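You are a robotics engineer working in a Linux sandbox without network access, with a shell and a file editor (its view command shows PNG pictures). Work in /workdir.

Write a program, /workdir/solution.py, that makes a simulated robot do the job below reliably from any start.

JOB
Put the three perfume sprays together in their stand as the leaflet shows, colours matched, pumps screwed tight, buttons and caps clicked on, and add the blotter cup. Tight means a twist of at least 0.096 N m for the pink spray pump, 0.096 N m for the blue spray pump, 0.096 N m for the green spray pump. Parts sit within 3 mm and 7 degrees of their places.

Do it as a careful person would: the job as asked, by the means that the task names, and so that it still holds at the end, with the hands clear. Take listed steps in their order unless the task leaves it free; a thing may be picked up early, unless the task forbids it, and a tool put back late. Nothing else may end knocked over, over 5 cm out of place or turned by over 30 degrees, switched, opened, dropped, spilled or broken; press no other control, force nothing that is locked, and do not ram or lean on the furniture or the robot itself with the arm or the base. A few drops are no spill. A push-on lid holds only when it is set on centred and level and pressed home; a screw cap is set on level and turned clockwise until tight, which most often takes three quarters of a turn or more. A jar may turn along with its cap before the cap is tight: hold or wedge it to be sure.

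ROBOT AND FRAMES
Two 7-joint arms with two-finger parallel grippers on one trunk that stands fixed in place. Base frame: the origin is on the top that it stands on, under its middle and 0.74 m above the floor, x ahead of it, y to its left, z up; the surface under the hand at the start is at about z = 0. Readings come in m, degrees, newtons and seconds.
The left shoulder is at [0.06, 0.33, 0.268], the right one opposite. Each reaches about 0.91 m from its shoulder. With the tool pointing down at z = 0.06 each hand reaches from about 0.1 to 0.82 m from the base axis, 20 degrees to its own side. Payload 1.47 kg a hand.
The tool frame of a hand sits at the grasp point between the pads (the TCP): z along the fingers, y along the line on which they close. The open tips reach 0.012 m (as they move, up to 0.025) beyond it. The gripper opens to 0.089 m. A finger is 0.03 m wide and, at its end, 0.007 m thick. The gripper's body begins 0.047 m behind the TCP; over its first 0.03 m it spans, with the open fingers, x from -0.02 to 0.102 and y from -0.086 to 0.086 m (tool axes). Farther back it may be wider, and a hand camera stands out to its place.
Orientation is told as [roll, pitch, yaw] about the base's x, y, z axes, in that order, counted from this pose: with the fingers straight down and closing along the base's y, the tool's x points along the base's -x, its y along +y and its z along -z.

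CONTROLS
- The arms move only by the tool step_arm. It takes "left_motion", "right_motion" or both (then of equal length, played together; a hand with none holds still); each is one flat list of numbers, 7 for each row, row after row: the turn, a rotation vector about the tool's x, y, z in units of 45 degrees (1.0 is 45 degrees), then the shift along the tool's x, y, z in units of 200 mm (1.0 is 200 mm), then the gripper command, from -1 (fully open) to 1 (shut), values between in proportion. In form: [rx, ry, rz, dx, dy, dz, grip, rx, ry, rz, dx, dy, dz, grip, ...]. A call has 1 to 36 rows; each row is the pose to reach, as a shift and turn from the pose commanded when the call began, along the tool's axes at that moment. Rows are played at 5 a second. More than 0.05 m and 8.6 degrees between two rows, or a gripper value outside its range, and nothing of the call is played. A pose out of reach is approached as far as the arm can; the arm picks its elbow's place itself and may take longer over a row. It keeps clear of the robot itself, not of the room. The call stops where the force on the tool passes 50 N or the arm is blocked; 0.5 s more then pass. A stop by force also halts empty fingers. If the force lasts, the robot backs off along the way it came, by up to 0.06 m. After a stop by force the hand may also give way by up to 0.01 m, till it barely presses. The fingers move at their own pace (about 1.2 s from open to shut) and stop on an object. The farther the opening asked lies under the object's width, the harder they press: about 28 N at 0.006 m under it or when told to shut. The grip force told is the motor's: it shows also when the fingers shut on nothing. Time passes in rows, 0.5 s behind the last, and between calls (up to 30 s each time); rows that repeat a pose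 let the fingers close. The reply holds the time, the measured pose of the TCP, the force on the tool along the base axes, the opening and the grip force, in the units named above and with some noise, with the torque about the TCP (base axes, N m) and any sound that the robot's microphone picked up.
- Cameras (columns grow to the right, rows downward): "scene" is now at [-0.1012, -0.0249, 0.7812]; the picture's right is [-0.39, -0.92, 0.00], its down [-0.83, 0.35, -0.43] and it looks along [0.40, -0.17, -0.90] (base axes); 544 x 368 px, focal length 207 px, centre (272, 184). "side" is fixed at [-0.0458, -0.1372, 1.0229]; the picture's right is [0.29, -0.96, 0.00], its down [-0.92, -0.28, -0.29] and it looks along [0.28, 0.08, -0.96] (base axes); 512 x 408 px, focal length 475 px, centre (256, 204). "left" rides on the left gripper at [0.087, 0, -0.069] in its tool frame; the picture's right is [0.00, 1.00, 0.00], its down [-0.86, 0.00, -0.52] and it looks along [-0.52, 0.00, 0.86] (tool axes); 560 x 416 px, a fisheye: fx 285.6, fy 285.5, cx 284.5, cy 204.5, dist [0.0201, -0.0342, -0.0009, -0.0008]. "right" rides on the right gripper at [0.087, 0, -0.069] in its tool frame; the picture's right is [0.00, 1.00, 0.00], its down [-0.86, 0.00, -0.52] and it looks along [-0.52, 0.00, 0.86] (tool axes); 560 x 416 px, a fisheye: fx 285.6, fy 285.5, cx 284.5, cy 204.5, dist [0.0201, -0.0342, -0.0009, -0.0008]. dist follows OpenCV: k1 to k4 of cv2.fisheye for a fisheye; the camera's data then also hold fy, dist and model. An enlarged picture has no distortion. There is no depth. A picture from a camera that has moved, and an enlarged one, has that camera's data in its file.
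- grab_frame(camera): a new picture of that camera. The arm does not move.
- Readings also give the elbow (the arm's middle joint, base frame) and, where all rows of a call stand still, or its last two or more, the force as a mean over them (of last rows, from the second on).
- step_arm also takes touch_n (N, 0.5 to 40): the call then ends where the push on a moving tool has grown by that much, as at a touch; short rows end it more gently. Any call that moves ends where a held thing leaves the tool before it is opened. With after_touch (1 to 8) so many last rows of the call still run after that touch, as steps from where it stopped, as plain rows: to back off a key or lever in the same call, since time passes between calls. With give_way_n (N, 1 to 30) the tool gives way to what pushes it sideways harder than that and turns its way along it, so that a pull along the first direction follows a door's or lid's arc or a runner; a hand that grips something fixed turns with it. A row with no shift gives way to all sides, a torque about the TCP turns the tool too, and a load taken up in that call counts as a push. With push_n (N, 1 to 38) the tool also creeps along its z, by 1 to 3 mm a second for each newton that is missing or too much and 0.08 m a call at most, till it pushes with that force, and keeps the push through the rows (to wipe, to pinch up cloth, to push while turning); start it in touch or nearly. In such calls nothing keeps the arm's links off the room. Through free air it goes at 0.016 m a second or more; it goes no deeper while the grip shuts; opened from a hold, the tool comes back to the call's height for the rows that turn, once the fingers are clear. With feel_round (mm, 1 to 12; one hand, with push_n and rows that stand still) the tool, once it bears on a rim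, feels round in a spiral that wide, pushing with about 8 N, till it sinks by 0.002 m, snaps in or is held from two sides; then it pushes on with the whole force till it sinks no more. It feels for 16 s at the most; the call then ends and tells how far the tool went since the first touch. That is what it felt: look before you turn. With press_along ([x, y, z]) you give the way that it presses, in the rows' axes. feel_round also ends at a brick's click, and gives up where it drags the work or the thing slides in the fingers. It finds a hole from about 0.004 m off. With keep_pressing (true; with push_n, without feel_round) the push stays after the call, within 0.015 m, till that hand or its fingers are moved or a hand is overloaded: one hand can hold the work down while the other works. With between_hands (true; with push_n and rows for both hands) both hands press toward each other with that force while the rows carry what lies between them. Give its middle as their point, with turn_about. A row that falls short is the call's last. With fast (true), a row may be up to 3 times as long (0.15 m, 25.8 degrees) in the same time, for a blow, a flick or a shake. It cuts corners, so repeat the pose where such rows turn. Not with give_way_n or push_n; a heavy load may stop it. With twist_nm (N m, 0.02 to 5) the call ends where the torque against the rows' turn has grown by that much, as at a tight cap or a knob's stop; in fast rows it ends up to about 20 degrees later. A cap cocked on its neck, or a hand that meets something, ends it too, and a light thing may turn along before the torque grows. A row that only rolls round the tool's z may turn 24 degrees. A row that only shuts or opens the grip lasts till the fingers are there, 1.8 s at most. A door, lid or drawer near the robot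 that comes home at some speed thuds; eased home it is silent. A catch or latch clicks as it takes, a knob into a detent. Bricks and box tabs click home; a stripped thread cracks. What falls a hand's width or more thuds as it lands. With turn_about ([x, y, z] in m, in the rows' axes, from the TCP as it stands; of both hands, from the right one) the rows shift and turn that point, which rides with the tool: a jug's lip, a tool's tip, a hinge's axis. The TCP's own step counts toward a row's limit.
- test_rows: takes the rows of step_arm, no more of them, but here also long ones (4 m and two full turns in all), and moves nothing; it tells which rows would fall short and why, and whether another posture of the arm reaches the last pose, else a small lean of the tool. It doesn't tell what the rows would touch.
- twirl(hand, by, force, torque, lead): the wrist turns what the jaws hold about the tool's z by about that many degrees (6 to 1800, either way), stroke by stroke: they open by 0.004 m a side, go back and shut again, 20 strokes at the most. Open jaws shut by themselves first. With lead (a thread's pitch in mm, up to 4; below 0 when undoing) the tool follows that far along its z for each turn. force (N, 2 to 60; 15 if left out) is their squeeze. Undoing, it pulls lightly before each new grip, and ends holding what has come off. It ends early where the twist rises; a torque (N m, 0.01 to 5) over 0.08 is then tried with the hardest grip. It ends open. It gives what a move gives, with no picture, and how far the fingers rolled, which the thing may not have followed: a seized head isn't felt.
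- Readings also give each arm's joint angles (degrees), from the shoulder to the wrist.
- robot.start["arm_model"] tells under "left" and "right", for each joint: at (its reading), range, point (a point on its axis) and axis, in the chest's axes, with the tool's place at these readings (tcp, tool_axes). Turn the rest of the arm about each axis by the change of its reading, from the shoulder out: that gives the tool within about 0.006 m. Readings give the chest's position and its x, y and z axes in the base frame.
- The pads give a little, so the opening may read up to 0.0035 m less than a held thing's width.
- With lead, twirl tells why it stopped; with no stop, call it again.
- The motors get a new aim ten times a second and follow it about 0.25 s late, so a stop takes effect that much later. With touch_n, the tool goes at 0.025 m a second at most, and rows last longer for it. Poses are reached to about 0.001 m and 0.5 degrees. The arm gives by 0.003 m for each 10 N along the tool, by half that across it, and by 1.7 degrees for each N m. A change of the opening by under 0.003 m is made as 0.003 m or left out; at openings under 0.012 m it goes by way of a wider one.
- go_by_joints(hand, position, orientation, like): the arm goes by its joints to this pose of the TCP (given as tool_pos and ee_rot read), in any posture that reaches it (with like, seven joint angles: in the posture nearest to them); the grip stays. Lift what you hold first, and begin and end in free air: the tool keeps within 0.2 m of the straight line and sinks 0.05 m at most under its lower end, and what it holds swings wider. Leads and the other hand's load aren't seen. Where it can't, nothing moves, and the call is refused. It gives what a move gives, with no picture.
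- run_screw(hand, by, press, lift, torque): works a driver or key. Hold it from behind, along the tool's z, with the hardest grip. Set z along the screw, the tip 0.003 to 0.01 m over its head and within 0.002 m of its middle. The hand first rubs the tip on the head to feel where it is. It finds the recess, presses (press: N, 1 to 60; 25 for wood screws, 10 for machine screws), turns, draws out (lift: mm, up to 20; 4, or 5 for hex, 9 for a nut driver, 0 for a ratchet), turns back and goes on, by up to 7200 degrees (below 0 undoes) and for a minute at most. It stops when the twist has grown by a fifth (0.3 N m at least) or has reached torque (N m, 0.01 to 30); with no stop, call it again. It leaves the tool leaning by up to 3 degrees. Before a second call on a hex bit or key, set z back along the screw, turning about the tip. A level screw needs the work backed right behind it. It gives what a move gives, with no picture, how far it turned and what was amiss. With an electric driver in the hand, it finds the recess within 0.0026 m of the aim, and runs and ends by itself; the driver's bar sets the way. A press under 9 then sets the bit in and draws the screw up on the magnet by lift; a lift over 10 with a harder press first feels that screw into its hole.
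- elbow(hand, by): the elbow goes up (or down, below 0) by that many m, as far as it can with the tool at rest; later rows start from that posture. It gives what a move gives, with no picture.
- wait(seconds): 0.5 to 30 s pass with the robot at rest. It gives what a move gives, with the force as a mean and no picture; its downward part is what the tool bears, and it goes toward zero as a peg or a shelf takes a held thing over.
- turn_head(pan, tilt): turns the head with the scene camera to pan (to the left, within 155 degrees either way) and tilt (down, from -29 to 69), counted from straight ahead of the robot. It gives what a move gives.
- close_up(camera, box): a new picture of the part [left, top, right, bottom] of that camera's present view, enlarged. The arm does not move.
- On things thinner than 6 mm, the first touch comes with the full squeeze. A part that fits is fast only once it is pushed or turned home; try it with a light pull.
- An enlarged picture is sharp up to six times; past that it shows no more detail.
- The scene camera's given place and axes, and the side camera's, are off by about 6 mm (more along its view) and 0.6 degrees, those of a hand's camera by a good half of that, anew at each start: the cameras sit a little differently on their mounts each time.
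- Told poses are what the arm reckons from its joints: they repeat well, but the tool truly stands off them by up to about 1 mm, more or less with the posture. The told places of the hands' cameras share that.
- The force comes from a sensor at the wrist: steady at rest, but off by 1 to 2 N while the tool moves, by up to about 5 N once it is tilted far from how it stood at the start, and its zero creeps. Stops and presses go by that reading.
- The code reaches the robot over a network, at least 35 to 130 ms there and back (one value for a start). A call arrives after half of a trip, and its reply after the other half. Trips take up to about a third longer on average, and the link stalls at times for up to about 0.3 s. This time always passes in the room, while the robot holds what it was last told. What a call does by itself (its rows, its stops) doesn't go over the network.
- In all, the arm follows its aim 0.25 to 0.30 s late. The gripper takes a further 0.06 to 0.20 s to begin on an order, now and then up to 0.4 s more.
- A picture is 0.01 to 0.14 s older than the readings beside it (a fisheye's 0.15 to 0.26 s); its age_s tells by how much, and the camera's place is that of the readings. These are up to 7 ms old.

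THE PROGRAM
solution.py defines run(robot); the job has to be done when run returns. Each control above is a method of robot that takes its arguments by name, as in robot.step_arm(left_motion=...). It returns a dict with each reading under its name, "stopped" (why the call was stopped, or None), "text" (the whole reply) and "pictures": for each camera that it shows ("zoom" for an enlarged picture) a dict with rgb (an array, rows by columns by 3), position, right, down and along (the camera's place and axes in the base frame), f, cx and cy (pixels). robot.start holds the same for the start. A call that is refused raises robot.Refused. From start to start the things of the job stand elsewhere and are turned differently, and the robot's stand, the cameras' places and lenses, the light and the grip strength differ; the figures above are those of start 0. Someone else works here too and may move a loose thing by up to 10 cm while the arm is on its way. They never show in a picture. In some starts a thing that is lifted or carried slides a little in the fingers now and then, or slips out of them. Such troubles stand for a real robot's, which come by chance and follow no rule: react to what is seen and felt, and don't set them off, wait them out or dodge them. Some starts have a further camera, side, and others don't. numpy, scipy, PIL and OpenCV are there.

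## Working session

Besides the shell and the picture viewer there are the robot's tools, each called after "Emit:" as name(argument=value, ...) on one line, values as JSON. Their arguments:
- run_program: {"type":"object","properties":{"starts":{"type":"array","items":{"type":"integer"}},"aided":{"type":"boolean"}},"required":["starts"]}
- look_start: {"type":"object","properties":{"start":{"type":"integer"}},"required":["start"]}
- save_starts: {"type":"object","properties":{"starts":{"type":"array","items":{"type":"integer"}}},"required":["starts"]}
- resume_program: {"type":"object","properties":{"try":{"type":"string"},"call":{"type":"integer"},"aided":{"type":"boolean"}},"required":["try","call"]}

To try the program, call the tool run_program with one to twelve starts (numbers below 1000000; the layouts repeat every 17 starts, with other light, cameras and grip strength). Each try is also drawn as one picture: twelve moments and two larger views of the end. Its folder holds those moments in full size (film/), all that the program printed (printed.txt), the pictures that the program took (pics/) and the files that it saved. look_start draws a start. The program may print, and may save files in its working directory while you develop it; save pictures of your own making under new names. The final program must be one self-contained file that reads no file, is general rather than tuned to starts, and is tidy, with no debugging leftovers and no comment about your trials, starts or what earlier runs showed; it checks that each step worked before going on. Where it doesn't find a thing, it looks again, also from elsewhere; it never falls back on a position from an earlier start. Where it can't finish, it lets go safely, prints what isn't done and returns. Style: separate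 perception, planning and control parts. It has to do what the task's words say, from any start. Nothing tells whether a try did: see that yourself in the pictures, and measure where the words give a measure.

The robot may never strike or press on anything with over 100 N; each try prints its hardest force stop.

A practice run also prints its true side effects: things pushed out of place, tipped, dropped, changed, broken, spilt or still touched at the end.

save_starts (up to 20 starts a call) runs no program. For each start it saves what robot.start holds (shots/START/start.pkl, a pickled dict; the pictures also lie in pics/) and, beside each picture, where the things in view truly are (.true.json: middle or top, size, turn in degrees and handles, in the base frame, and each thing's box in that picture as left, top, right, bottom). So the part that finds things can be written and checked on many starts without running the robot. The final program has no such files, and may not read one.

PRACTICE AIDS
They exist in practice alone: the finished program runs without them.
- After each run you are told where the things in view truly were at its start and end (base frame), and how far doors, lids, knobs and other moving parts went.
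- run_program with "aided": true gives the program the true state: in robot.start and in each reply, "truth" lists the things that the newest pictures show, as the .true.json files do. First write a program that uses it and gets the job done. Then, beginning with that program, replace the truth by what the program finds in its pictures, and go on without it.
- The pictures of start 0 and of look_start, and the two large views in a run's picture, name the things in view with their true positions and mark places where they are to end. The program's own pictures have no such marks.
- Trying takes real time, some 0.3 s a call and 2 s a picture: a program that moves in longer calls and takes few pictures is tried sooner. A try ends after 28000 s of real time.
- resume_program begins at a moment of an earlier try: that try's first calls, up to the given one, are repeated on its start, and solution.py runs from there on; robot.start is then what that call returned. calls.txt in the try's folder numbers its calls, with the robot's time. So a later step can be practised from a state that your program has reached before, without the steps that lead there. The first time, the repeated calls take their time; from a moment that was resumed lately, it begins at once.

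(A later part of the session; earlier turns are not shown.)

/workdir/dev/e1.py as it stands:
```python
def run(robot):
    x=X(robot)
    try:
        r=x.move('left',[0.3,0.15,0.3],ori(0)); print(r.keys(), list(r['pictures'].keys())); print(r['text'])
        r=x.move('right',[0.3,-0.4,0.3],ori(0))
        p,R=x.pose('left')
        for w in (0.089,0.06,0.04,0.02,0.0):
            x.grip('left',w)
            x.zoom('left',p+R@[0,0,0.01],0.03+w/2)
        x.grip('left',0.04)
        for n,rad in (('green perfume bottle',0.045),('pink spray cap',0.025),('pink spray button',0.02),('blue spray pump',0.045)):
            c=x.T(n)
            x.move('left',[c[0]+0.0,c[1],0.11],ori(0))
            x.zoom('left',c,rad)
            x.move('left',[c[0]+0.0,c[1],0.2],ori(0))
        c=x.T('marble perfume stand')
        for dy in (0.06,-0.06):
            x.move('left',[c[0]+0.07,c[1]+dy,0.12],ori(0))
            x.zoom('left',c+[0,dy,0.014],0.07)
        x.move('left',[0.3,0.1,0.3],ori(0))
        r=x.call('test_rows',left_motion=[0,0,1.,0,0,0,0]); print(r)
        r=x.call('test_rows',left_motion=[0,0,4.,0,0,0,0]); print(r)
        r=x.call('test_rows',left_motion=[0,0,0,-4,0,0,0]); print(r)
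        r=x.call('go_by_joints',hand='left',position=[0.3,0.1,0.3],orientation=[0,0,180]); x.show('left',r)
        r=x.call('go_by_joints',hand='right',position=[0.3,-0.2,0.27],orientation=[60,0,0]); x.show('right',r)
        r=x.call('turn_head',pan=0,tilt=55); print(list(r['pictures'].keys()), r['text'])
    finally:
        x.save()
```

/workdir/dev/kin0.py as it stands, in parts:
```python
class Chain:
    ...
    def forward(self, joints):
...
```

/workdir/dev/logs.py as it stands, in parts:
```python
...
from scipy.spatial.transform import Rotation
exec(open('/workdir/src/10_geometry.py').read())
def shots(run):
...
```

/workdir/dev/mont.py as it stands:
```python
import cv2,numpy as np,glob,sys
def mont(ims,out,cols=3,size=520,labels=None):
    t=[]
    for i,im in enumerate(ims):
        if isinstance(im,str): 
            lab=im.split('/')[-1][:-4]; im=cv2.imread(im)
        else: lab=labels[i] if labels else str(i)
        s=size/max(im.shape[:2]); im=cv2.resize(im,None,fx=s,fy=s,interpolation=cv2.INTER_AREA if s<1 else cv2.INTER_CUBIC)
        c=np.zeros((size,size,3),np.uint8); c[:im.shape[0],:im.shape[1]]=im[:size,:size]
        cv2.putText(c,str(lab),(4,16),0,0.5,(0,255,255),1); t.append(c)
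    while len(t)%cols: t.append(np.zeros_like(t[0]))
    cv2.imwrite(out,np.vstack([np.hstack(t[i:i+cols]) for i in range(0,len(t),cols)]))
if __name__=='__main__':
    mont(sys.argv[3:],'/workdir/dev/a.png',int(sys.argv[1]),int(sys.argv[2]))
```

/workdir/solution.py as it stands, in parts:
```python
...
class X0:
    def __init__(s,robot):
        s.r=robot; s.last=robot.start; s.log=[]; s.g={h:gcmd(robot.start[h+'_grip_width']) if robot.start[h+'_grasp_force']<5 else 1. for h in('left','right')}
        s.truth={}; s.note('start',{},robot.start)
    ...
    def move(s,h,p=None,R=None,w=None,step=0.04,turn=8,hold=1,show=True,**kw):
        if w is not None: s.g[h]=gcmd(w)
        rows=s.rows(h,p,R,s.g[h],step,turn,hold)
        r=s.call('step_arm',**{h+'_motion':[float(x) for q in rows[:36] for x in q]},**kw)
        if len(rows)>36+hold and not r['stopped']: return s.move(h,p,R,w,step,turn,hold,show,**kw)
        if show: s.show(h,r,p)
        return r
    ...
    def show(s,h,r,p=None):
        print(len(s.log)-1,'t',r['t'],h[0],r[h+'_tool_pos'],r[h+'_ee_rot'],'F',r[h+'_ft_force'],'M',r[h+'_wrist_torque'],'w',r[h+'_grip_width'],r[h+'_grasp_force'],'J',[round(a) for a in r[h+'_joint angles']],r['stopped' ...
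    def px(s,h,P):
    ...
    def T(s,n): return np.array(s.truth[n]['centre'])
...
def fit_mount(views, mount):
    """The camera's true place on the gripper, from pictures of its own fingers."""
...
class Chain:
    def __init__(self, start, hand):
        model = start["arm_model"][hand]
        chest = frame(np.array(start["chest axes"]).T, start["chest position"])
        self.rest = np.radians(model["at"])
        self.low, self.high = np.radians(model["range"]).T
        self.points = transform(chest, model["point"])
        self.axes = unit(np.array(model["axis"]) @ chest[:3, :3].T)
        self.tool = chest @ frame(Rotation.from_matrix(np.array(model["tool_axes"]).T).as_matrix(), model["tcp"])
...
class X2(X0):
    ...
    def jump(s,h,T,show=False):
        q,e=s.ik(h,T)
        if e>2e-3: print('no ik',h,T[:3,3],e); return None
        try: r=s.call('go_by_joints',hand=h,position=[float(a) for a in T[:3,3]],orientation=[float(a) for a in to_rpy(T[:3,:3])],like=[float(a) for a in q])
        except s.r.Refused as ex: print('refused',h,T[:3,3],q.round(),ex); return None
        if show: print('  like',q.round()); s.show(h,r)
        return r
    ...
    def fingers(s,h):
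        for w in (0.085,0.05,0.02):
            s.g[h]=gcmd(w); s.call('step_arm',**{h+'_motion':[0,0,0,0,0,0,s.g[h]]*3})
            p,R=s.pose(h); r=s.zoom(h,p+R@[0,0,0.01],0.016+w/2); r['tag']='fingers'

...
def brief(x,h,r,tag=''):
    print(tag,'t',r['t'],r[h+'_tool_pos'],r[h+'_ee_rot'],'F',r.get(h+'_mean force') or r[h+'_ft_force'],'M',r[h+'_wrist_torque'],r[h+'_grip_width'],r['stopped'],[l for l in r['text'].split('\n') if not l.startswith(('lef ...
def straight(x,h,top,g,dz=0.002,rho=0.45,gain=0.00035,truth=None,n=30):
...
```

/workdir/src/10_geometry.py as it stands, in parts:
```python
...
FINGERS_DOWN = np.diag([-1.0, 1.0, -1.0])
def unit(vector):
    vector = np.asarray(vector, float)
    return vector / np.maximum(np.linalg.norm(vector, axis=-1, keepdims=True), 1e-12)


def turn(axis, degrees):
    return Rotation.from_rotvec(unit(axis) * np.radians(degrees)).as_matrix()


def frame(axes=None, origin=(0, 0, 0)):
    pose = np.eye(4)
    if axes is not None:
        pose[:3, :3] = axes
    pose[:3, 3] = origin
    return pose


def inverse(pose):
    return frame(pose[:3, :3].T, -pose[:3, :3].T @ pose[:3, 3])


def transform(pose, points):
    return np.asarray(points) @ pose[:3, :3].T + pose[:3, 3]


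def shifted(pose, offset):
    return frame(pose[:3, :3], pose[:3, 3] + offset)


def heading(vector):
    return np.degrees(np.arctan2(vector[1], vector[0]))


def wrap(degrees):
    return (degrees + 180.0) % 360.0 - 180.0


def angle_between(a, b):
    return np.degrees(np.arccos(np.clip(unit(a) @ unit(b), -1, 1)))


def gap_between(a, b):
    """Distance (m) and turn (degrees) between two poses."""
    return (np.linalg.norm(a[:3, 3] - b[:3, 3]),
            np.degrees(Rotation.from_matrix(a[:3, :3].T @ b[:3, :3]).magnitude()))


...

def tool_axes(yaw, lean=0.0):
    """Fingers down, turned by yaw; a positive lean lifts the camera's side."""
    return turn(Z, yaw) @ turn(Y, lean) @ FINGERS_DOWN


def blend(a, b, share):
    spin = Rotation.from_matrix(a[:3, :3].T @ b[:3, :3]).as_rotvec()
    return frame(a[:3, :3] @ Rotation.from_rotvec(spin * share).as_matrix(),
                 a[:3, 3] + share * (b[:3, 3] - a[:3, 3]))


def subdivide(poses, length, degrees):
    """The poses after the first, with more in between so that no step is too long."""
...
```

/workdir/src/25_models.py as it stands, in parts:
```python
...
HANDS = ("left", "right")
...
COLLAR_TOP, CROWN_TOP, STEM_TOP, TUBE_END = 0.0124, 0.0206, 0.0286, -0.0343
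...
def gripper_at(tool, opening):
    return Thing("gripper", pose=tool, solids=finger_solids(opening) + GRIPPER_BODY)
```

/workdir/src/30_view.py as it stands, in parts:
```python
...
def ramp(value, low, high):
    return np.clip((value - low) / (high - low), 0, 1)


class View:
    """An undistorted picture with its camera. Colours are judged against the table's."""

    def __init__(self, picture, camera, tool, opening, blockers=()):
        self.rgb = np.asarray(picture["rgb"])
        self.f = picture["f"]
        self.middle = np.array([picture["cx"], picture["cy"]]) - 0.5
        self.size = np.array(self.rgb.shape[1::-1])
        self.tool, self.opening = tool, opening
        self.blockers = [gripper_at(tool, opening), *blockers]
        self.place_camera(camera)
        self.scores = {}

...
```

```bash
cd /workdir
python3 - <<'EOF'
import pickle,numpy as np
from scipy.spatial.transform import Rotation
np.set_printoptions(precision=3,suppress=True,linewidth=170)
exec(open('src/10_geometry.py').read()); exec(open('dev/kin0.py').read())
for s in (0,5,11):
  s0=pickle.load(open(f'shots/{s}/start.pkl','rb'))
  print(s0['chest position'],s0['left_tool_pos'],s0['right_tool_pos'],s0['left_ee_rot'],{k:(v['f'],v['cx'],v['cy'],v.get('fy'),v.get('dist')) for k,v in s0['pictures'].items() if k in('left','right')})
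s0=pickle.load(open('shots/0/start.pkl','rb'))
for h in ('left','right'):
    ch=Chain(s0,h); print(np.degrees(ch.low),np.degrees(ch.high))
    P,ax,pt=ch.forward(np.radians([0,0,0,120,0,60,0])); print(P[0]); print(np.hstack([ax[0],pt[0]]))
print(s0['pictures']['left'].keys())
log=pickle.load(open('runs/007_start0/log.pkl','rb'))
for n,kw,r in log:
    if n=='close_up':
        p=r['pictures']['zoom']; print(kw['box'],p['rgb'].shape,round(p['f']),p['cx'],p['cy'],end=' | ')
print(r['text'], r.keys(), p.keys())
EOF
```

```text
[0.0, -0.0, 0.2682] [0.4515, 0.1015, 0.2684] [0.4302, -0.3032, 0.2546] [0.0, 0.0, 0.1] {'right': (285.6, 284.5, 204.5, 285.5, array([ 0.02 , -0.034, -0.001, -0.001])), 'left': (285.6, 284.5, 204.5, 285.5, array([ 0.02 , -0.034, -0.001, -0.001]))}
[-0.0002, 0.0001, 0.2681] [0.3884, 0.2525, 0.3109] [0.4555, -0.0836, 0.2467] [0.0, 0.0, 0.1] {'right': (285.6, 284.5, 204.5, 285.5, array([ 0.02 , -0.034, -0.001, -0.001])), 'left': (285.6, 284.5, 204.5, 285.5, array([ 0.02 , -0.034, -0.001, -0.001]))}
[-0.0001, 0.0001, 0.2681] [0.3881, 0.0501, 0.3222] [0.4197, -0.2667, 0.3085] [0.0, 0.0, -0.1] {'right': (285.6, 284.5, 204.5, 285.5, array([ 0.02 , -0.034, -0.001, -0.001])), 'left': (285.6, 284.5, 204.5, 285.5, array([ 0.02 , -0.034, -0.001, -0.001]))}
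[-175. -116. -175.   -3. -175.  -95. -175.] [175. 118. 175. 181. 175. 178. 175.]
[[ 1.     0.    -0.     0.524]
 [ 0.    -1.     0.     0.33 ]
 [-0.    -0.    -1.     0.21 ]
 [ 0.     0.     0.     1.   ]]
[[ 0.     0.    -1.     0.06   0.33   0.268]
 [-0.     1.     0.     0.06   0.33   0.268]
 [-0.    -0.    -1.     0.06   0.33   0.561]
 [-0.     1.     0.     0.112  0.33   0.561]
 [-0.866 -0.     0.5    0.448  0.33   0.457]
 [-0.     1.     0.     0.448  0.33   0.457]
 [ 0.    -0.     1.     0.524  0.33   0.36 ]]
[-175. -116. -175.   -3. -175.  -95. -175.] [175. 118. 175. 181. 175. 178. 175.]
[[ 1.     0.    -0.     0.524]
 [ 0.    -1.     0.    -0.33 ]
 [-0.    -0.    -1.     0.21 ]
 [ 0.     0.     0.     1.   ]]
[[ 0.     0.     1.     0.06  -0.33   0.268]
 [-0.     1.     0.     0.06  -0.33   0.268]
 [ 0.     0.     1.     0.06  -0.33   0.561]
 [-0.     1.     0.     0.113 -0.33   0.561]
 [ 0.866  0.    -0.5    0.448 -0.33   0.457]
 [-0.     1.    -0.     0.448 -0.33   0.457]
 [-0.     0.    -1.     0.524 -0.33   0.36 ]]
dict_keys(['position', 'right', 'down', 'along', 'f', 'cx', 'cy', 'fy', 'dist', 'model', 'age_s', 'rgb'])
[142, 145, 426, 416] (560, 560, 3) 400 281.1 117.2 | [185, 187, 383, 386] (560, 560, 3) 662 281.3 44.0 | [221, 224, 347, 350] (560, 560, 3) 1122 282.2 -77.0 | [211, 0, 501, 275] (560, 560, 3) 340 109.3 438.6 | [81, 0, 377, 278] (560, 560, 3) 352 414.1 431.3 | [205, 34, 362, 191] (560, 560, 3) 858 283.5 600.2 | [205, 125, 363, 283] (560, 560, 3) 962 281.6 281.6 | [186, 162, 380, 356] (560, 560, 3) 715 284.6 116.3 | [187, 162, 381, 356] (560, 560, 3) 714 281.4 116.7 | [210, 39, 355, 185] (560, 560, 3) 930 287.8 623.4 | [210, 124, 357, 271] (560, 560, 3) 1036 283.8 307.3 | [210, 24, 360, 175] (560, 560, 3) 863 277.8 649.2 | [207, 124, 359, 276] (560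, 560, 3) 1000 285.6 297.1 | [189, 163, 382, 357] (560, 560, 3) 717 276.7 112.9 | [209, 127, 359, 277] (560, 560, 3) 1017 281.9 289.7 | [215, 196, 355, 336] (560, 560, 3) 1040 277.6 32.5 | [198, 176, 372, 350] (560, 560, 3) 812 278.1 87.2 | [197, 176, 370, 350] (560, 560, 3) 816 283.2 86.0 | [182, 73, 386, 277] (560, 560, 3) 696 281.4 366.3 | [208, 186, 361, 338] (560, 560, 3) 945 279.8 66.8 | [208, 191, 360, 343] (560, 560, 3) 946 281.8 47.5 | [208, 191, 360, 343] (560, 560, 3) 946 281.8 47.5 | [212, 42, 356, 187] (560, 560, 3) 944 281.8 617.9 | [210, 136, 354, 281] (560, 560, 3) 1055 289.8 263.7 | [210, 40, 355, 185] (560, 560, 3) 938 287.8 623.9 | [213, 138, 356, 281] (560, 560, 3) 1070 279.8 259.5 | 3.75 times; it has an f, cx and cy of its own dict_keys(['stopped', 'text', '3.75 times; it has an f, cx and cy of its own', 'truth', 'pictures']) dict_keys(['position', 'right', 'down', 'along', 'f', 'cx', 'cy', 'age_s', 'rgb'])
```

```bash
cd /workdir && cat > src/50_kinematics.py <<'EOF'


# ----------------------------------------------------------------------------
# Planning: the arms' kinematics
# ----------------------------------------------------------------------------

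class Chain:
    """One arm's joints (radians). Every method works on many postures at once."""

    LIMITS = np.radians([(-130, 130), (-75, 80), (-60, 60), (45, 170), (-150, 150), (-70, 135), (-155, 155)])

    def __init__(self, start, hand):
        model = start["arm_model"][hand]
        chest = frame(np.array(start["chest axes"]).T, start["chest position"])
        self.rest = np.radians(model["at"])
        self.points = transform(chest, model["point"])
        self.axes = unit(np.array(model["axis"]) @ chest[:3, :3].T)
        self.tool = chest @ frame(nearest_axes(np.transpose(model["tool_axes"])), model["tcp"])
        self.shoulder = self.points[1]
        self.sense = np.sign(self.axes[0, 2])

    def forward(self, joints):
        """Tool poses, and each joint's axis and a point on it."""
        spin, shift = np.tile(np.eye(3), (len(joints), 1, 1)), np.zeros((len(joints), 3))
        axes, points = [], []
        for axis, point, angle in zip(self.axes, self.points, (joints - self.rest).T[..., None, None]):
            axes.append(spin @ axis)
            points.append(spin @ point + shift)
            cross = np.cross(np.eye(3), axis)
            spin = spin @ (np.eye(3) + np.sin(angle) * cross + (1 - np.cos(angle)) * (cross @ cross))
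            shift = points[-1] - spin @ point
        poses = np.tile(np.eye(4), (len(joints), 1, 1))
        poses[:, :3, :3], poses[:, :3, 3] = spin, shift
        return poses @ self.tool, np.stack(axes, 1), np.stack(points, 1)

    def first_guess(self, goals):
        """Elbow up, arm turned toward the wrist, camera turned as the goal has it."""
        wrist = goals[:, :3, 3] - 0.2 * goals[:, :3, 2] - self.shoulder
        azimuth = heading(wrist.T)
        camera_side = goals[:, :3, 0] + goals[:, :3, 2] * (goals[:, 2, 0] / (1 - goals[:, 2, 2] + 1e-6))[:, None]
        joints = np.tile([0.0, -10, 0, 120, 0, 50, 0], (len(goals), 1))
        joints[:, 0] = self.sense * azimuth
        joints[:, 6] = -self.sense * wrap(heading(camera_side.T) - azimuth)
        return np.radians(joints)

    def solve(self, goals, guess=None, steps=30):
        """Postures for the goals, and which of them are reached."""
        goals = np.asarray(goals)
        joints = self.first_guess(goals) if guess is None else np.array(guess)
        for step in range(steps):
            joints = np.clip(joints, *self.LIMITS.T)
            poses, axes, points = self.forward(joints)
            twist = Rotation.from_matrix(goals[:, :3, :3] @ poses[:, :3, :3].swapaxes(1, 2)).as_rotvec()
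            error = np.hstack([goals[:, :3, 3] - poses[:, :3, 3], 0.3 * twist])
            slopes = np.concatenate([np.cross(axes, poses[:, None, :3, 3] - points), 0.3 * axes], axis=2)
            change = joints * (0, 0, -0.3 * (step < steps - 6), 0, 0, 0, 0)
            rest = error[..., None] - slopes.swapaxes(1, 2) @ change[..., None]
            change += (slopes @ np.linalg.solve(slopes.swapaxes(1, 2) @ slopes + 2e-4 * np.eye(6), rest))[..., 0]
            joints = joints + change * 0.5 / np.maximum(np.abs(change).max(axis=1, keepdims=True), 0.5)
        return joints, np.linalg.norm(error, axis=1) < 0.0005

    def links(self, joints):
        """Balls that cover wrist and forearm: centres and radii."""
        poses, axes, points = self.forward(joints)
        elbow, wrist = points[:, 3], points[:, 5]
        back = axes[:, 4] * np.sign(np.sum(axes[:, 4] * (elbow - wrist), axis=1, keepdims=True))
        centres = ([poses[:, :3, 3] - depth * poses[:, :3, 2] for depth in (0.2, 0.23, 0.26)]
                   + [wrist + side * axes[:, 5] for side in (-0.025, 0.025)]
                   + [wrist + length * back for length in np.arange(1, 7) * 0.05])
        return np.stack(centres, axis=1), np.array([0.045] * 3 + [0.05] * 2 + [0.055] * 6)

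    def strain(self, joints):
        """Grows as a posture nears the joints' limits."""
        room = np.degrees(np.minimum(joints - self.LIMITS[:, 0], self.LIMITS[:, 1] - joints))
        return (ramp(room, 25, 0) ** 2).sum(axis=1) + 0.2 * (joints[:, 4] ** 2 + 0.2 * joints[:, 6] ** 2)
EOF
cat > src/70_arm.py <<'EOF'


# ----------------------------------------------------------------------------
# Control: one arm with its gripper and camera
# ----------------------------------------------------------------------------

class Trouble(Exception):
    """A step did not go as planned. The message tells what was seen."""


class Link:
    """Calls the robot, and keeps its latest readings and what it heard."""

    def __init__(self, robot):
        self.robot = robot
        self.readings = robot.start
        self.sounds = []

    def call(self, control, **arguments):
        try:
            reply = getattr(self.robot, control)(**arguments)
        except self.robot.Refused as refusal:
            raise Trouble(f"{control} was refused: {refusal}") from refusal
        if "left_tool_pos" in reply:
            self.readings = reply
        self.sounds += [line for line in reply["text"].splitlines() if line.startswith("heard")]
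        return reply


class Arm:
    ROWS_PER_CALL = 20
    GIVE = 0.0005      # metres by which the arm yields to each newton
    OUTWARD = 0.42     # a push downward also drives the hand away from the shoulder, by this share

    def __init__(self, link, hand):
        self.link, self.hand = link, hand
        self.chain = Chain(link.robot.start, hand)
        self.lens = link.robot.start["pictures"][hand]
        self.aim = self.pose
        self.asked_opening = self.opening
        self.told_mounts = [inverse(self.pose) @ camera_pose(self.lens)]
        self.mount = self.told_mounts[0]

    def read(self, name):
        return np.array(self.link.readings[f"{self.hand}_{name}"], float)

    @property
    def pose(self):
        axes = Rotation.from_euler("xyz", self.read("ee_rot"), degrees=True).as_matrix()
        return frame(axes @ FINGERS_DOWN, self.read("tool_pos"))

    @property
    def joints(self):
        return np.radians(self.read("joint angles"))

    @property
    def opening(self):
        return float(self.read("grip_width"))

    @property
    def force(self):
        return self.read("mean force" if f"{self.hand}_mean force" in self.link.readings else "ft_force")

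    def rows(self, poses):
        steps = inverse(self.aim) @ np.array(poses)
        rows = np.column_stack([Rotation.from_matrix(steps[:, :3, :3]).as_rotvec(degrees=True) / 45,
                                steps[:, :3, 3] / 0.2,
                                np.full(len(poses), np.clip(1 - 2 * self.asked_opening / FULL_OPENING, -1, 1))])
        return {f"{self.hand}_motion": rows.ravel().tolist()}

    def play(self, poses, **guards):
        """Send the poses as rows. Returns why the robot stopped short, or None."""
        for first in range(0, len(poses), self.ROWS_PER_CALL):
            batch = poses[first:first + self.ROWS_PER_CALL]
            stopped = self.link.call("step_arm", **self.rows(batch), **guards)["stopped"]
            self.aim = self.pose if stopped else batch[-1]
            if stopped:
                return stopped
        return None

    def move(self, *poses, stride=0.04):
        """Go through free air, and come to rest at the last pose."""
        stopped = self.play(subdivide([self.aim, *poses], stride, 8) + [poses[-1]] * 2)
        distance, angle = gap_between(self.pose, poses[-1])
        missed = distance > 0.004 or angle > 2.5
        self.aim = self.pose if missed else blend(self.aim, self.pose, 0.5)
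        if stopped or missed:
            raise Trouble(f"the {self.hand} arm fell short of a pose ({stopped or 'no stop was told'})")

    def settle(self, pose):
        """Go to a pose close by, and correct till it is met closely."""
        for _ in range(3):
            self.move(pose, stride=0.01)
            distance, angle = gap_between(self.pose, pose)
            if distance < 0.0006 and angle < 0.6:
                return

    def feel(self, pose, newtons, stride=0.003):
        """Go slowly toward the pose. Returns whether something was touched on the way."""
        stopped = self.play(subdivide([self.aim, pose], stride, 4), touch_n=newtons)
        if stopped and "force on the tool changed" not in stopped:
            raise Trouble(f"the {self.hand} arm was stopped: {stopped}")
        return bool(stopped)

    def push(self, newtons, floor, until=lambda: False):
        """Push straight down with up to this force, the TCP going no lower than floor, then ease off."""
        start = self.pose[:3, 3]
        inward = unit((self.chain.shoulder - start) * (1, 1, 0))
        self.play([self.aim] * 2)
        zero, force, correction, hardest = self.force, np.zeros(3), np.zeros(3), 0.0
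        for _ in range(40):
            sink = np.clip((newtons - force[2]) * self.GIVE * 1.2, 0.001, 0.0025)
            step = correction - sink * Z + inward * sink * self.OUTWARD * (force[2] > 1 or newtons > 15)
            stopped = self.play([shifted(self.aim, step)] * 3)
            force = self.force - zero
            hardest = max(hardest, force[2])
            if stopped or hardest >= newtons or self.pose[2, 3] <= floor or until():
                break
            drift = (self.pose[:3, 3] - start) * (0.7 if newtons > 15 else 0)
            correction = (0.7 * self.GIVE * force - drift) * (1, 1, 0)
        reached = self.pose
        self.play([blend(self.aim, reached, share) for share in (0.35, 0.7, 1, 1, 1)])
        return hardest

    def grip(self, opening):
        self.asked_opening = opening
        self.play([self.aim] * 2)
        return self.opening

    def reaches(self, poses):
        """The robot's own word on whether it can follow these poses."""
        poses = [poses[k] for k in np.unique(np.linspace(0, len(poses) - 1, 30).round().astype(int))]
        return "every row is in reach" in self.link.call("test_rows", **self.rows(poses))["text"]

    def take_posture(self, pose, joints):
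        angles = Rotation.from_matrix(pose[:3, :3] @ FINGERS_DOWN).as_euler("xyz", degrees=True)
        stopped = self.link.call("go_by_joints", hand=self.hand, position=pose[:3, 3].tolist(),
                                 orientation=angles.tolist(), like=np.degrees(joints).tolist())["stopped"]
        self.aim = self.pose
        if stopped:
            raise Trouble(f"the {self.hand} arm was stopped: {stopped}")

    def twirl(self, degrees, torque):
        """Screw in what lies between the fingers. Returns whether the torque was reached."""
        reply = self.link.call("twirl", hand=self.hand, by=degrees, force=20, torque=torque, lead=THREAD_PITCH * 1000)
        self.aim, self.asked_opening = self.pose, self.opening
        return "rose to the torque" in (reply["stopped"] or "")

    def look(self, point=None, radius=None):
        """A close-up of a ball round the point, or with no point the widest square picture."""
        middle, half = np.array([self.lens["cx"], self.lens["cy"]]), np.inf
        size = np.array(self.lens["rgb"].shape[1::-1])
        if point is not None:
            local = transform(inverse(self.pose @ self.mount), point)
            middle = middle + self.lens["f"] * np.radians(angle_between(local, Z)) * unit(local[:2])
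            half = self.lens["f"] * radius / np.linalg.norm(local)
        half = np.clip(half, 45, size.min() / 2)
        middle = np.clip(middle, half, size - half)
        box = np.concatenate([middle - half, middle + half]).round().astype(int).tolist()
        picture = self.link.call("close_up", camera=self.hand, box=box)["pictures"]["zoom"]
        self.told_mounts.append(inverse(self.pose) @ camera_pose(picture))
        told = np.median(self.told_mounts, axis=0)
        tool = camera_pose(picture) @ inverse(frame(nearest_axes(told[:3, :3]), told[:3, 3]))
        return View(picture, tool @ self.mount, tool, self.opening)

    def calibrate(self):
        """Find the camera's true place from its view of the fingers. Returns whether that worked."""
        views = []
        for opening in (0.085, 0.05, 0.02):
            self.grip(opening)
            views.append(self.look(transform(self.pose, 0.01 * Z), 0.016 + opening / 2))
        mount, agreement = fit_mount(views, self.told_mounts[-1])
        if agreement > 0.45:
            self.mount = mount
        return agreement > 0.45
EOF
python3 - <<'EOF'
import re
p='/workdir/src/10_geometry.py'; s=open(p).read()
s=s.replace('''def frame(axes=None''','''def nearest_axes(matrix):
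    return Rotation.from_matrix(matrix).as_matrix()


def frame(axes=None''',1)
open(p,'w').write(s)
p='/workdir/src/25_models.py'; s=open(p).read()
s=s.replace('''-0.0343
''','''-0.0343
THREAD_PITCH = 0.002
FULL_OPENING = 0.089
''',1)
open(p,'w').write(s)
p='/workdir/src/30_view.py'; s=open(p).read()
s=s.replace('''class View:''','''def camera_pose(picture):
    return frame(nearest_axes(np.column_stack([picture[key] for key in ("right", "down", "along")])),
                 picture["position"])


class View:''',1)
s=s.replace("camera, tool, opening, blockers=()):","camera, tool, opening):").replace("self.blockers = [gripper_at(tool, opening), *blockers]","self.blockers = [gripper_at(tool, opening)]")
open(p,'w').write(s)
EOF
cat > dev/hook.py <<'EOF'


# ---- dev logging ----
import pickle as _pk, time as _tm, traceback as _tb
class _Logged:
    def __init__(s, robot):
        s._r = robot; s.start = robot.start; s.Refused = robot.Refused; s.log = [("start", {}, robot.start)]; s.spent = {}
    def __getattr__(s, name):
        f = getattr(s._r, name)
        def call(**kw):
            t = _tm.time()
            try: r = f(**kw)
            except s.Refused as e:
                s.log.append((name, kw, str(e))); raise
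            finally: s.spent[name] = s.spent.get(name, 0) + _tm.time() - t
            s.log.append((name, kw, r)); return r
        return call
_run = run
def run(robot):
    global _L, print
    _L = _Logged(robot); t = _tm.time()
    import builtins
    print = lambda *a: builtins.print(f"[{len(_L.log)-1}]", *a, file=_out)
    _out = open("dev.txt", "w")
    try: _run(_L)
    except BaseException: print(_tb.format_exc()); raise
    finally:
        print("real s", round(_tm.time() - t), {k: round(v) for k, v in _L.spent.items()}); _out.close()
        _pk.dump(_L.log, open("log.pkl", "wb"))
EOF
cat > dev/build.py <<'EOF'
"""build.py [final] [extra.py ...]"""
import sys,glob
a=sys.argv[1:]; final='final' in a
fs=sorted(glob.glob('/workdir/src/*.py'))+[x for x in a if x!='final']+([] if final else ['/workdir/dev/hook.py'])
open('/workdir/solution.py','w').write(''.join(open(f).read() for f in fs))
EOF
cat > dev/survey0.py <<'EOF'

STATIONS = ((-65, 0.26), (-35, 0.38), (-20, 0.55), (15, 0.53), (10, 0.3), (50, 0.45), (70, 0.3))
def station(arm, azimuth, radius):
    azimuth *= np.sign(arm.chain.shoulder[1])
    return frame(tool_axes(azimuth + 180, 20), arm.chain.shoulder * (1, 1, 0) + turn(Z, azimuth) @ (radius, 0, 0.36))
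def travel(arm, goal):
    q, ok = arm.chain.solve([goal]); q0 = arm.joints
    s = np.linspace(0, 1, 2 + int(np.abs(q[0] - q0).max() / 0.12))[1:, None]
    poses = arm.chain.forward(q0 + s * (q[0] - q0))[0]
    poses[:, 2, 3] = arm.pose[2, 3] + s[:, 0] * (goal[2, 3] - arm.pose[2, 3]); poses[-1] = goal
    good = arm.reaches(list(poses)); arm.move(*poses)
    print(arm.hand, ok, good, np.degrees(q[0]).round(), np.degrees(arm.joints).round(), np.round(gap_between(arm.pose, goal), 4))
def run(robot):
    link = Link(robot); arms = {h: Arm(link, h) for h in HANDS}
    for arm in arms.values(): arm.move(shifted(arm.pose, Z * (0.36 - arm.pose[2, 3])))
    travel(arms["right"], station(arms["right"], *STATIONS[-1]))
    views = []
    for arm in arms.values():
        for k, st in enumerate(STATIONS):
            travel(arm, station(arm, *st))
            if k == 0:
                print("calibrated", arm.calibrate(), (arm.mount - arm.told_mounts[-1])[:3, 3].round(4)); arm.grip(0.0)
            v = arm.look(); views.append((dict(rgb=v.rgb, f=v.f, cx=v.middle[0] + .5, cy=v.middle[1] + .5), v.camera, v.tool, v.opening))
    _pk.dump(views, open("views.pkl", "wb"))
EOF
python3 dev/build.py dev/survey0.py
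```

```text
(no output)
```

Emit:
run_program(starts=[3], aided=true)

```text
start 3: the program ran to its end; ended at 77 s after 64 calls; force stops 0; side effects: none; picture: runs/015_start3/film.png
truly, at the start (base frame, m): marble perfume stand middle [0.314, 0.011, 0.014], turned -91.0 degrees; pink perfume bottle middle [0.404, -0.061, 0.031], turned -30.0 degrees; blue perfume bottle middle [0.456, 0.345, 0.031], turned -160.0 degrees; green perfume bottle middle [0.145, 0.024, 0.031], turned 75.0 degrees; blotter cup middle [0.186, -0.187, 0.042], turned 84.0 degrees; pink spray pump middle [0.234, 0.053, 0.012], turned -117.0 degrees; pink spray button middle [0.406, -0.288, 0.007], turned 6.0 degrees; pink spray cap middle [0.27, 0.181, 0.014], turned 121.0 degrees; blue spray pump middle [0.398, -0.24, 0.012], turned 0.0 degrees; blue spray button middle [0.246, -0.08, 0.007], turned -39.0 degrees; blue spray cap middle [0.151, -0.084, 0.014], turned 63.0 degrees; green spray pump middle [0.437, 0.061, 0.012], turned 136.0 degrees; green spray button middle [0.208, 0.278, 0.007], turned -144.0 degrees; green spray cap middle [0.229, 0.005, 0.014], turned 171.0 degrees; pump holder middle [0.32, -0.19, 0.025], turned -90.0 degrees; powder brush middle [0.445, -0.417, 0.034], turned -90.0 degrees
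truly, at the end (base frame, m): marble perfume stand middle [0.314, 0.011, 0.014], turned -91.0 degrees; pink perfume bottle middle [0.404, -0.061, 0.031], turned -30.0 degrees; blue perfume bottle middle [0.456, 0.345, 0.031], turned -160.0 degrees; green perfume bottle middle [0.145, 0.024, 0.031], turned 75.0 degrees; blotter cup middle [0.186, -0.187, 0.042], turned 84.0 degrees; pink spray pump middle [0.234, 0.053, 0.012], turned -117.0 degrees; pink spray button middle [0.406, -0.288, 0.007], turned 6.0 degrees; pink spray cap middle [0.27, 0.181, 0.014], turned 121.0 degrees; blue spray pump middle [0.398, -0.24, 0.012], turned 0.0 degrees; blue spray button middle [0.246, -0.08, 0.007], turned -39.0 degrees; blue spray cap middle [0.151, -0.084, 0.014], turned 63.0 degrees; green spray pump middle [0.437, 0.061, 0.012], turned 136.0 degrees; green spray button middle [0.208, 0.278, 0.007], turned -144.0 degrees; green spray cap middle [0.229, 0.005, 0.014], turned 171.0 degrees; stepped side middle [0.215, 0.725, 0.083], turned -90.0 degrees; tester stand sign middle [0.215, 0.68, 0.039], turned -180.0 degrees
```

```bash
cd /workdir; cat runs/015_start3/dev.txt; python3 dev/mont.py 5 320 $(ls runs/015_start3/pics/*zoom.png | sed -n '4,10p;14,20p')
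```

```text
[6] right [ True] False [-70. -52.  -0. 142.   0.  70.  -0.] [-30. -59. -22. 141. -28.  78.  27.] [0.0003 0.1   ]
[9] left [ True] True [ 65. -61.  -0. 145.   0.  75.  -0.] [ 26. -66.  18. 144.  26.  83. -28.] [0.0004 0.2294]
[15] calibrated True [-0.0048 -0.0017  0.0061]
[19] left [ True] True [ 35. -35.   0. 133.   0.  62.  -0.] [  4. -39.  22. 133.  19.  65. -16.] [0.0003 0.2151]
[22] left [ True] True [ 20.  -2.   0. 104.   0.  58.  -0.] [ -6.  -2.  26. 104.   1.  58.  -1.] [0.0007 0.2153]
[25] left [ True] True [-15.  -6.   0. 108.   0.  57.  -0.] [-22.  -6.   6. 108.   1.  57.  -0.] [0.0008 0.1147]
[28] left [ True] True [-10. -52.  -0. 142.   0.  70.  -0.] [-19. -52.   6. 142.   6.  70.  -6.] [0.0006 0.3556]
[31] left [ True] True [-50. -21.   0. 123.   0.  58.  -0.] [-39. -22.  -9. 123.  -5.  58.   3.] [0.0007 0.2236]
[34] left [ True] True [-70. -52.  -0. 142.   0.  70.  -0.] [-54. -53. -10. 142. -11.  71.  11.] [0.0005 0.1   ]
[38] right [ True] True [ 65. -61.  -0. 145.  -0.  75.  -0.] [ 46. -62.  10. 145.  13.  77. -14.] [0.0007 0.1906]
[44] calibrated False [-0.0004 -0.0004  0.0002]
[48] right [ True] True [ 35. -35.  -0. 133.   0.  62.  -0.] [ 27. -36.   6. 133.   5.  62.  -4.] [0.0008 0.1   ]
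[51] right [ True] True [ 20.  -2.  -0. 104.  -0.  58.  -0.] [ 19.  -2.   1. 104.   0.  58.  -0.] [0.0012 0.2761]
[54] right [ True] True [-15.  -6.  -0. 108.  -0.  57.  -0.] [  1.  -6. -15. 108.  -2.  58.   1.] [0.0011 0.1414]
[57] right [ True] True [-10. -52.  -0. 142.   0.  70.  -0.] [  0. -52.  -6. 142.  -7.  70.   7.] [1.000e-04 2.764e-01]
[60] right [ True] True [-50. -21.  -0. 123.   0.  58.  -0.] [-18. -24. -26. 123. -14.  60.  11.] [0.0013 0.2992]
[63] right [ True] True [-70. -52.  -0. 142.   0.  70.  -0.] [-36. -57. -19. 141. -23.  75.  22.] [0.0006 0.2151]
[64] real s 54 {'step_arm': 38, 'test_rows': 3, 'close_up': 13}
```

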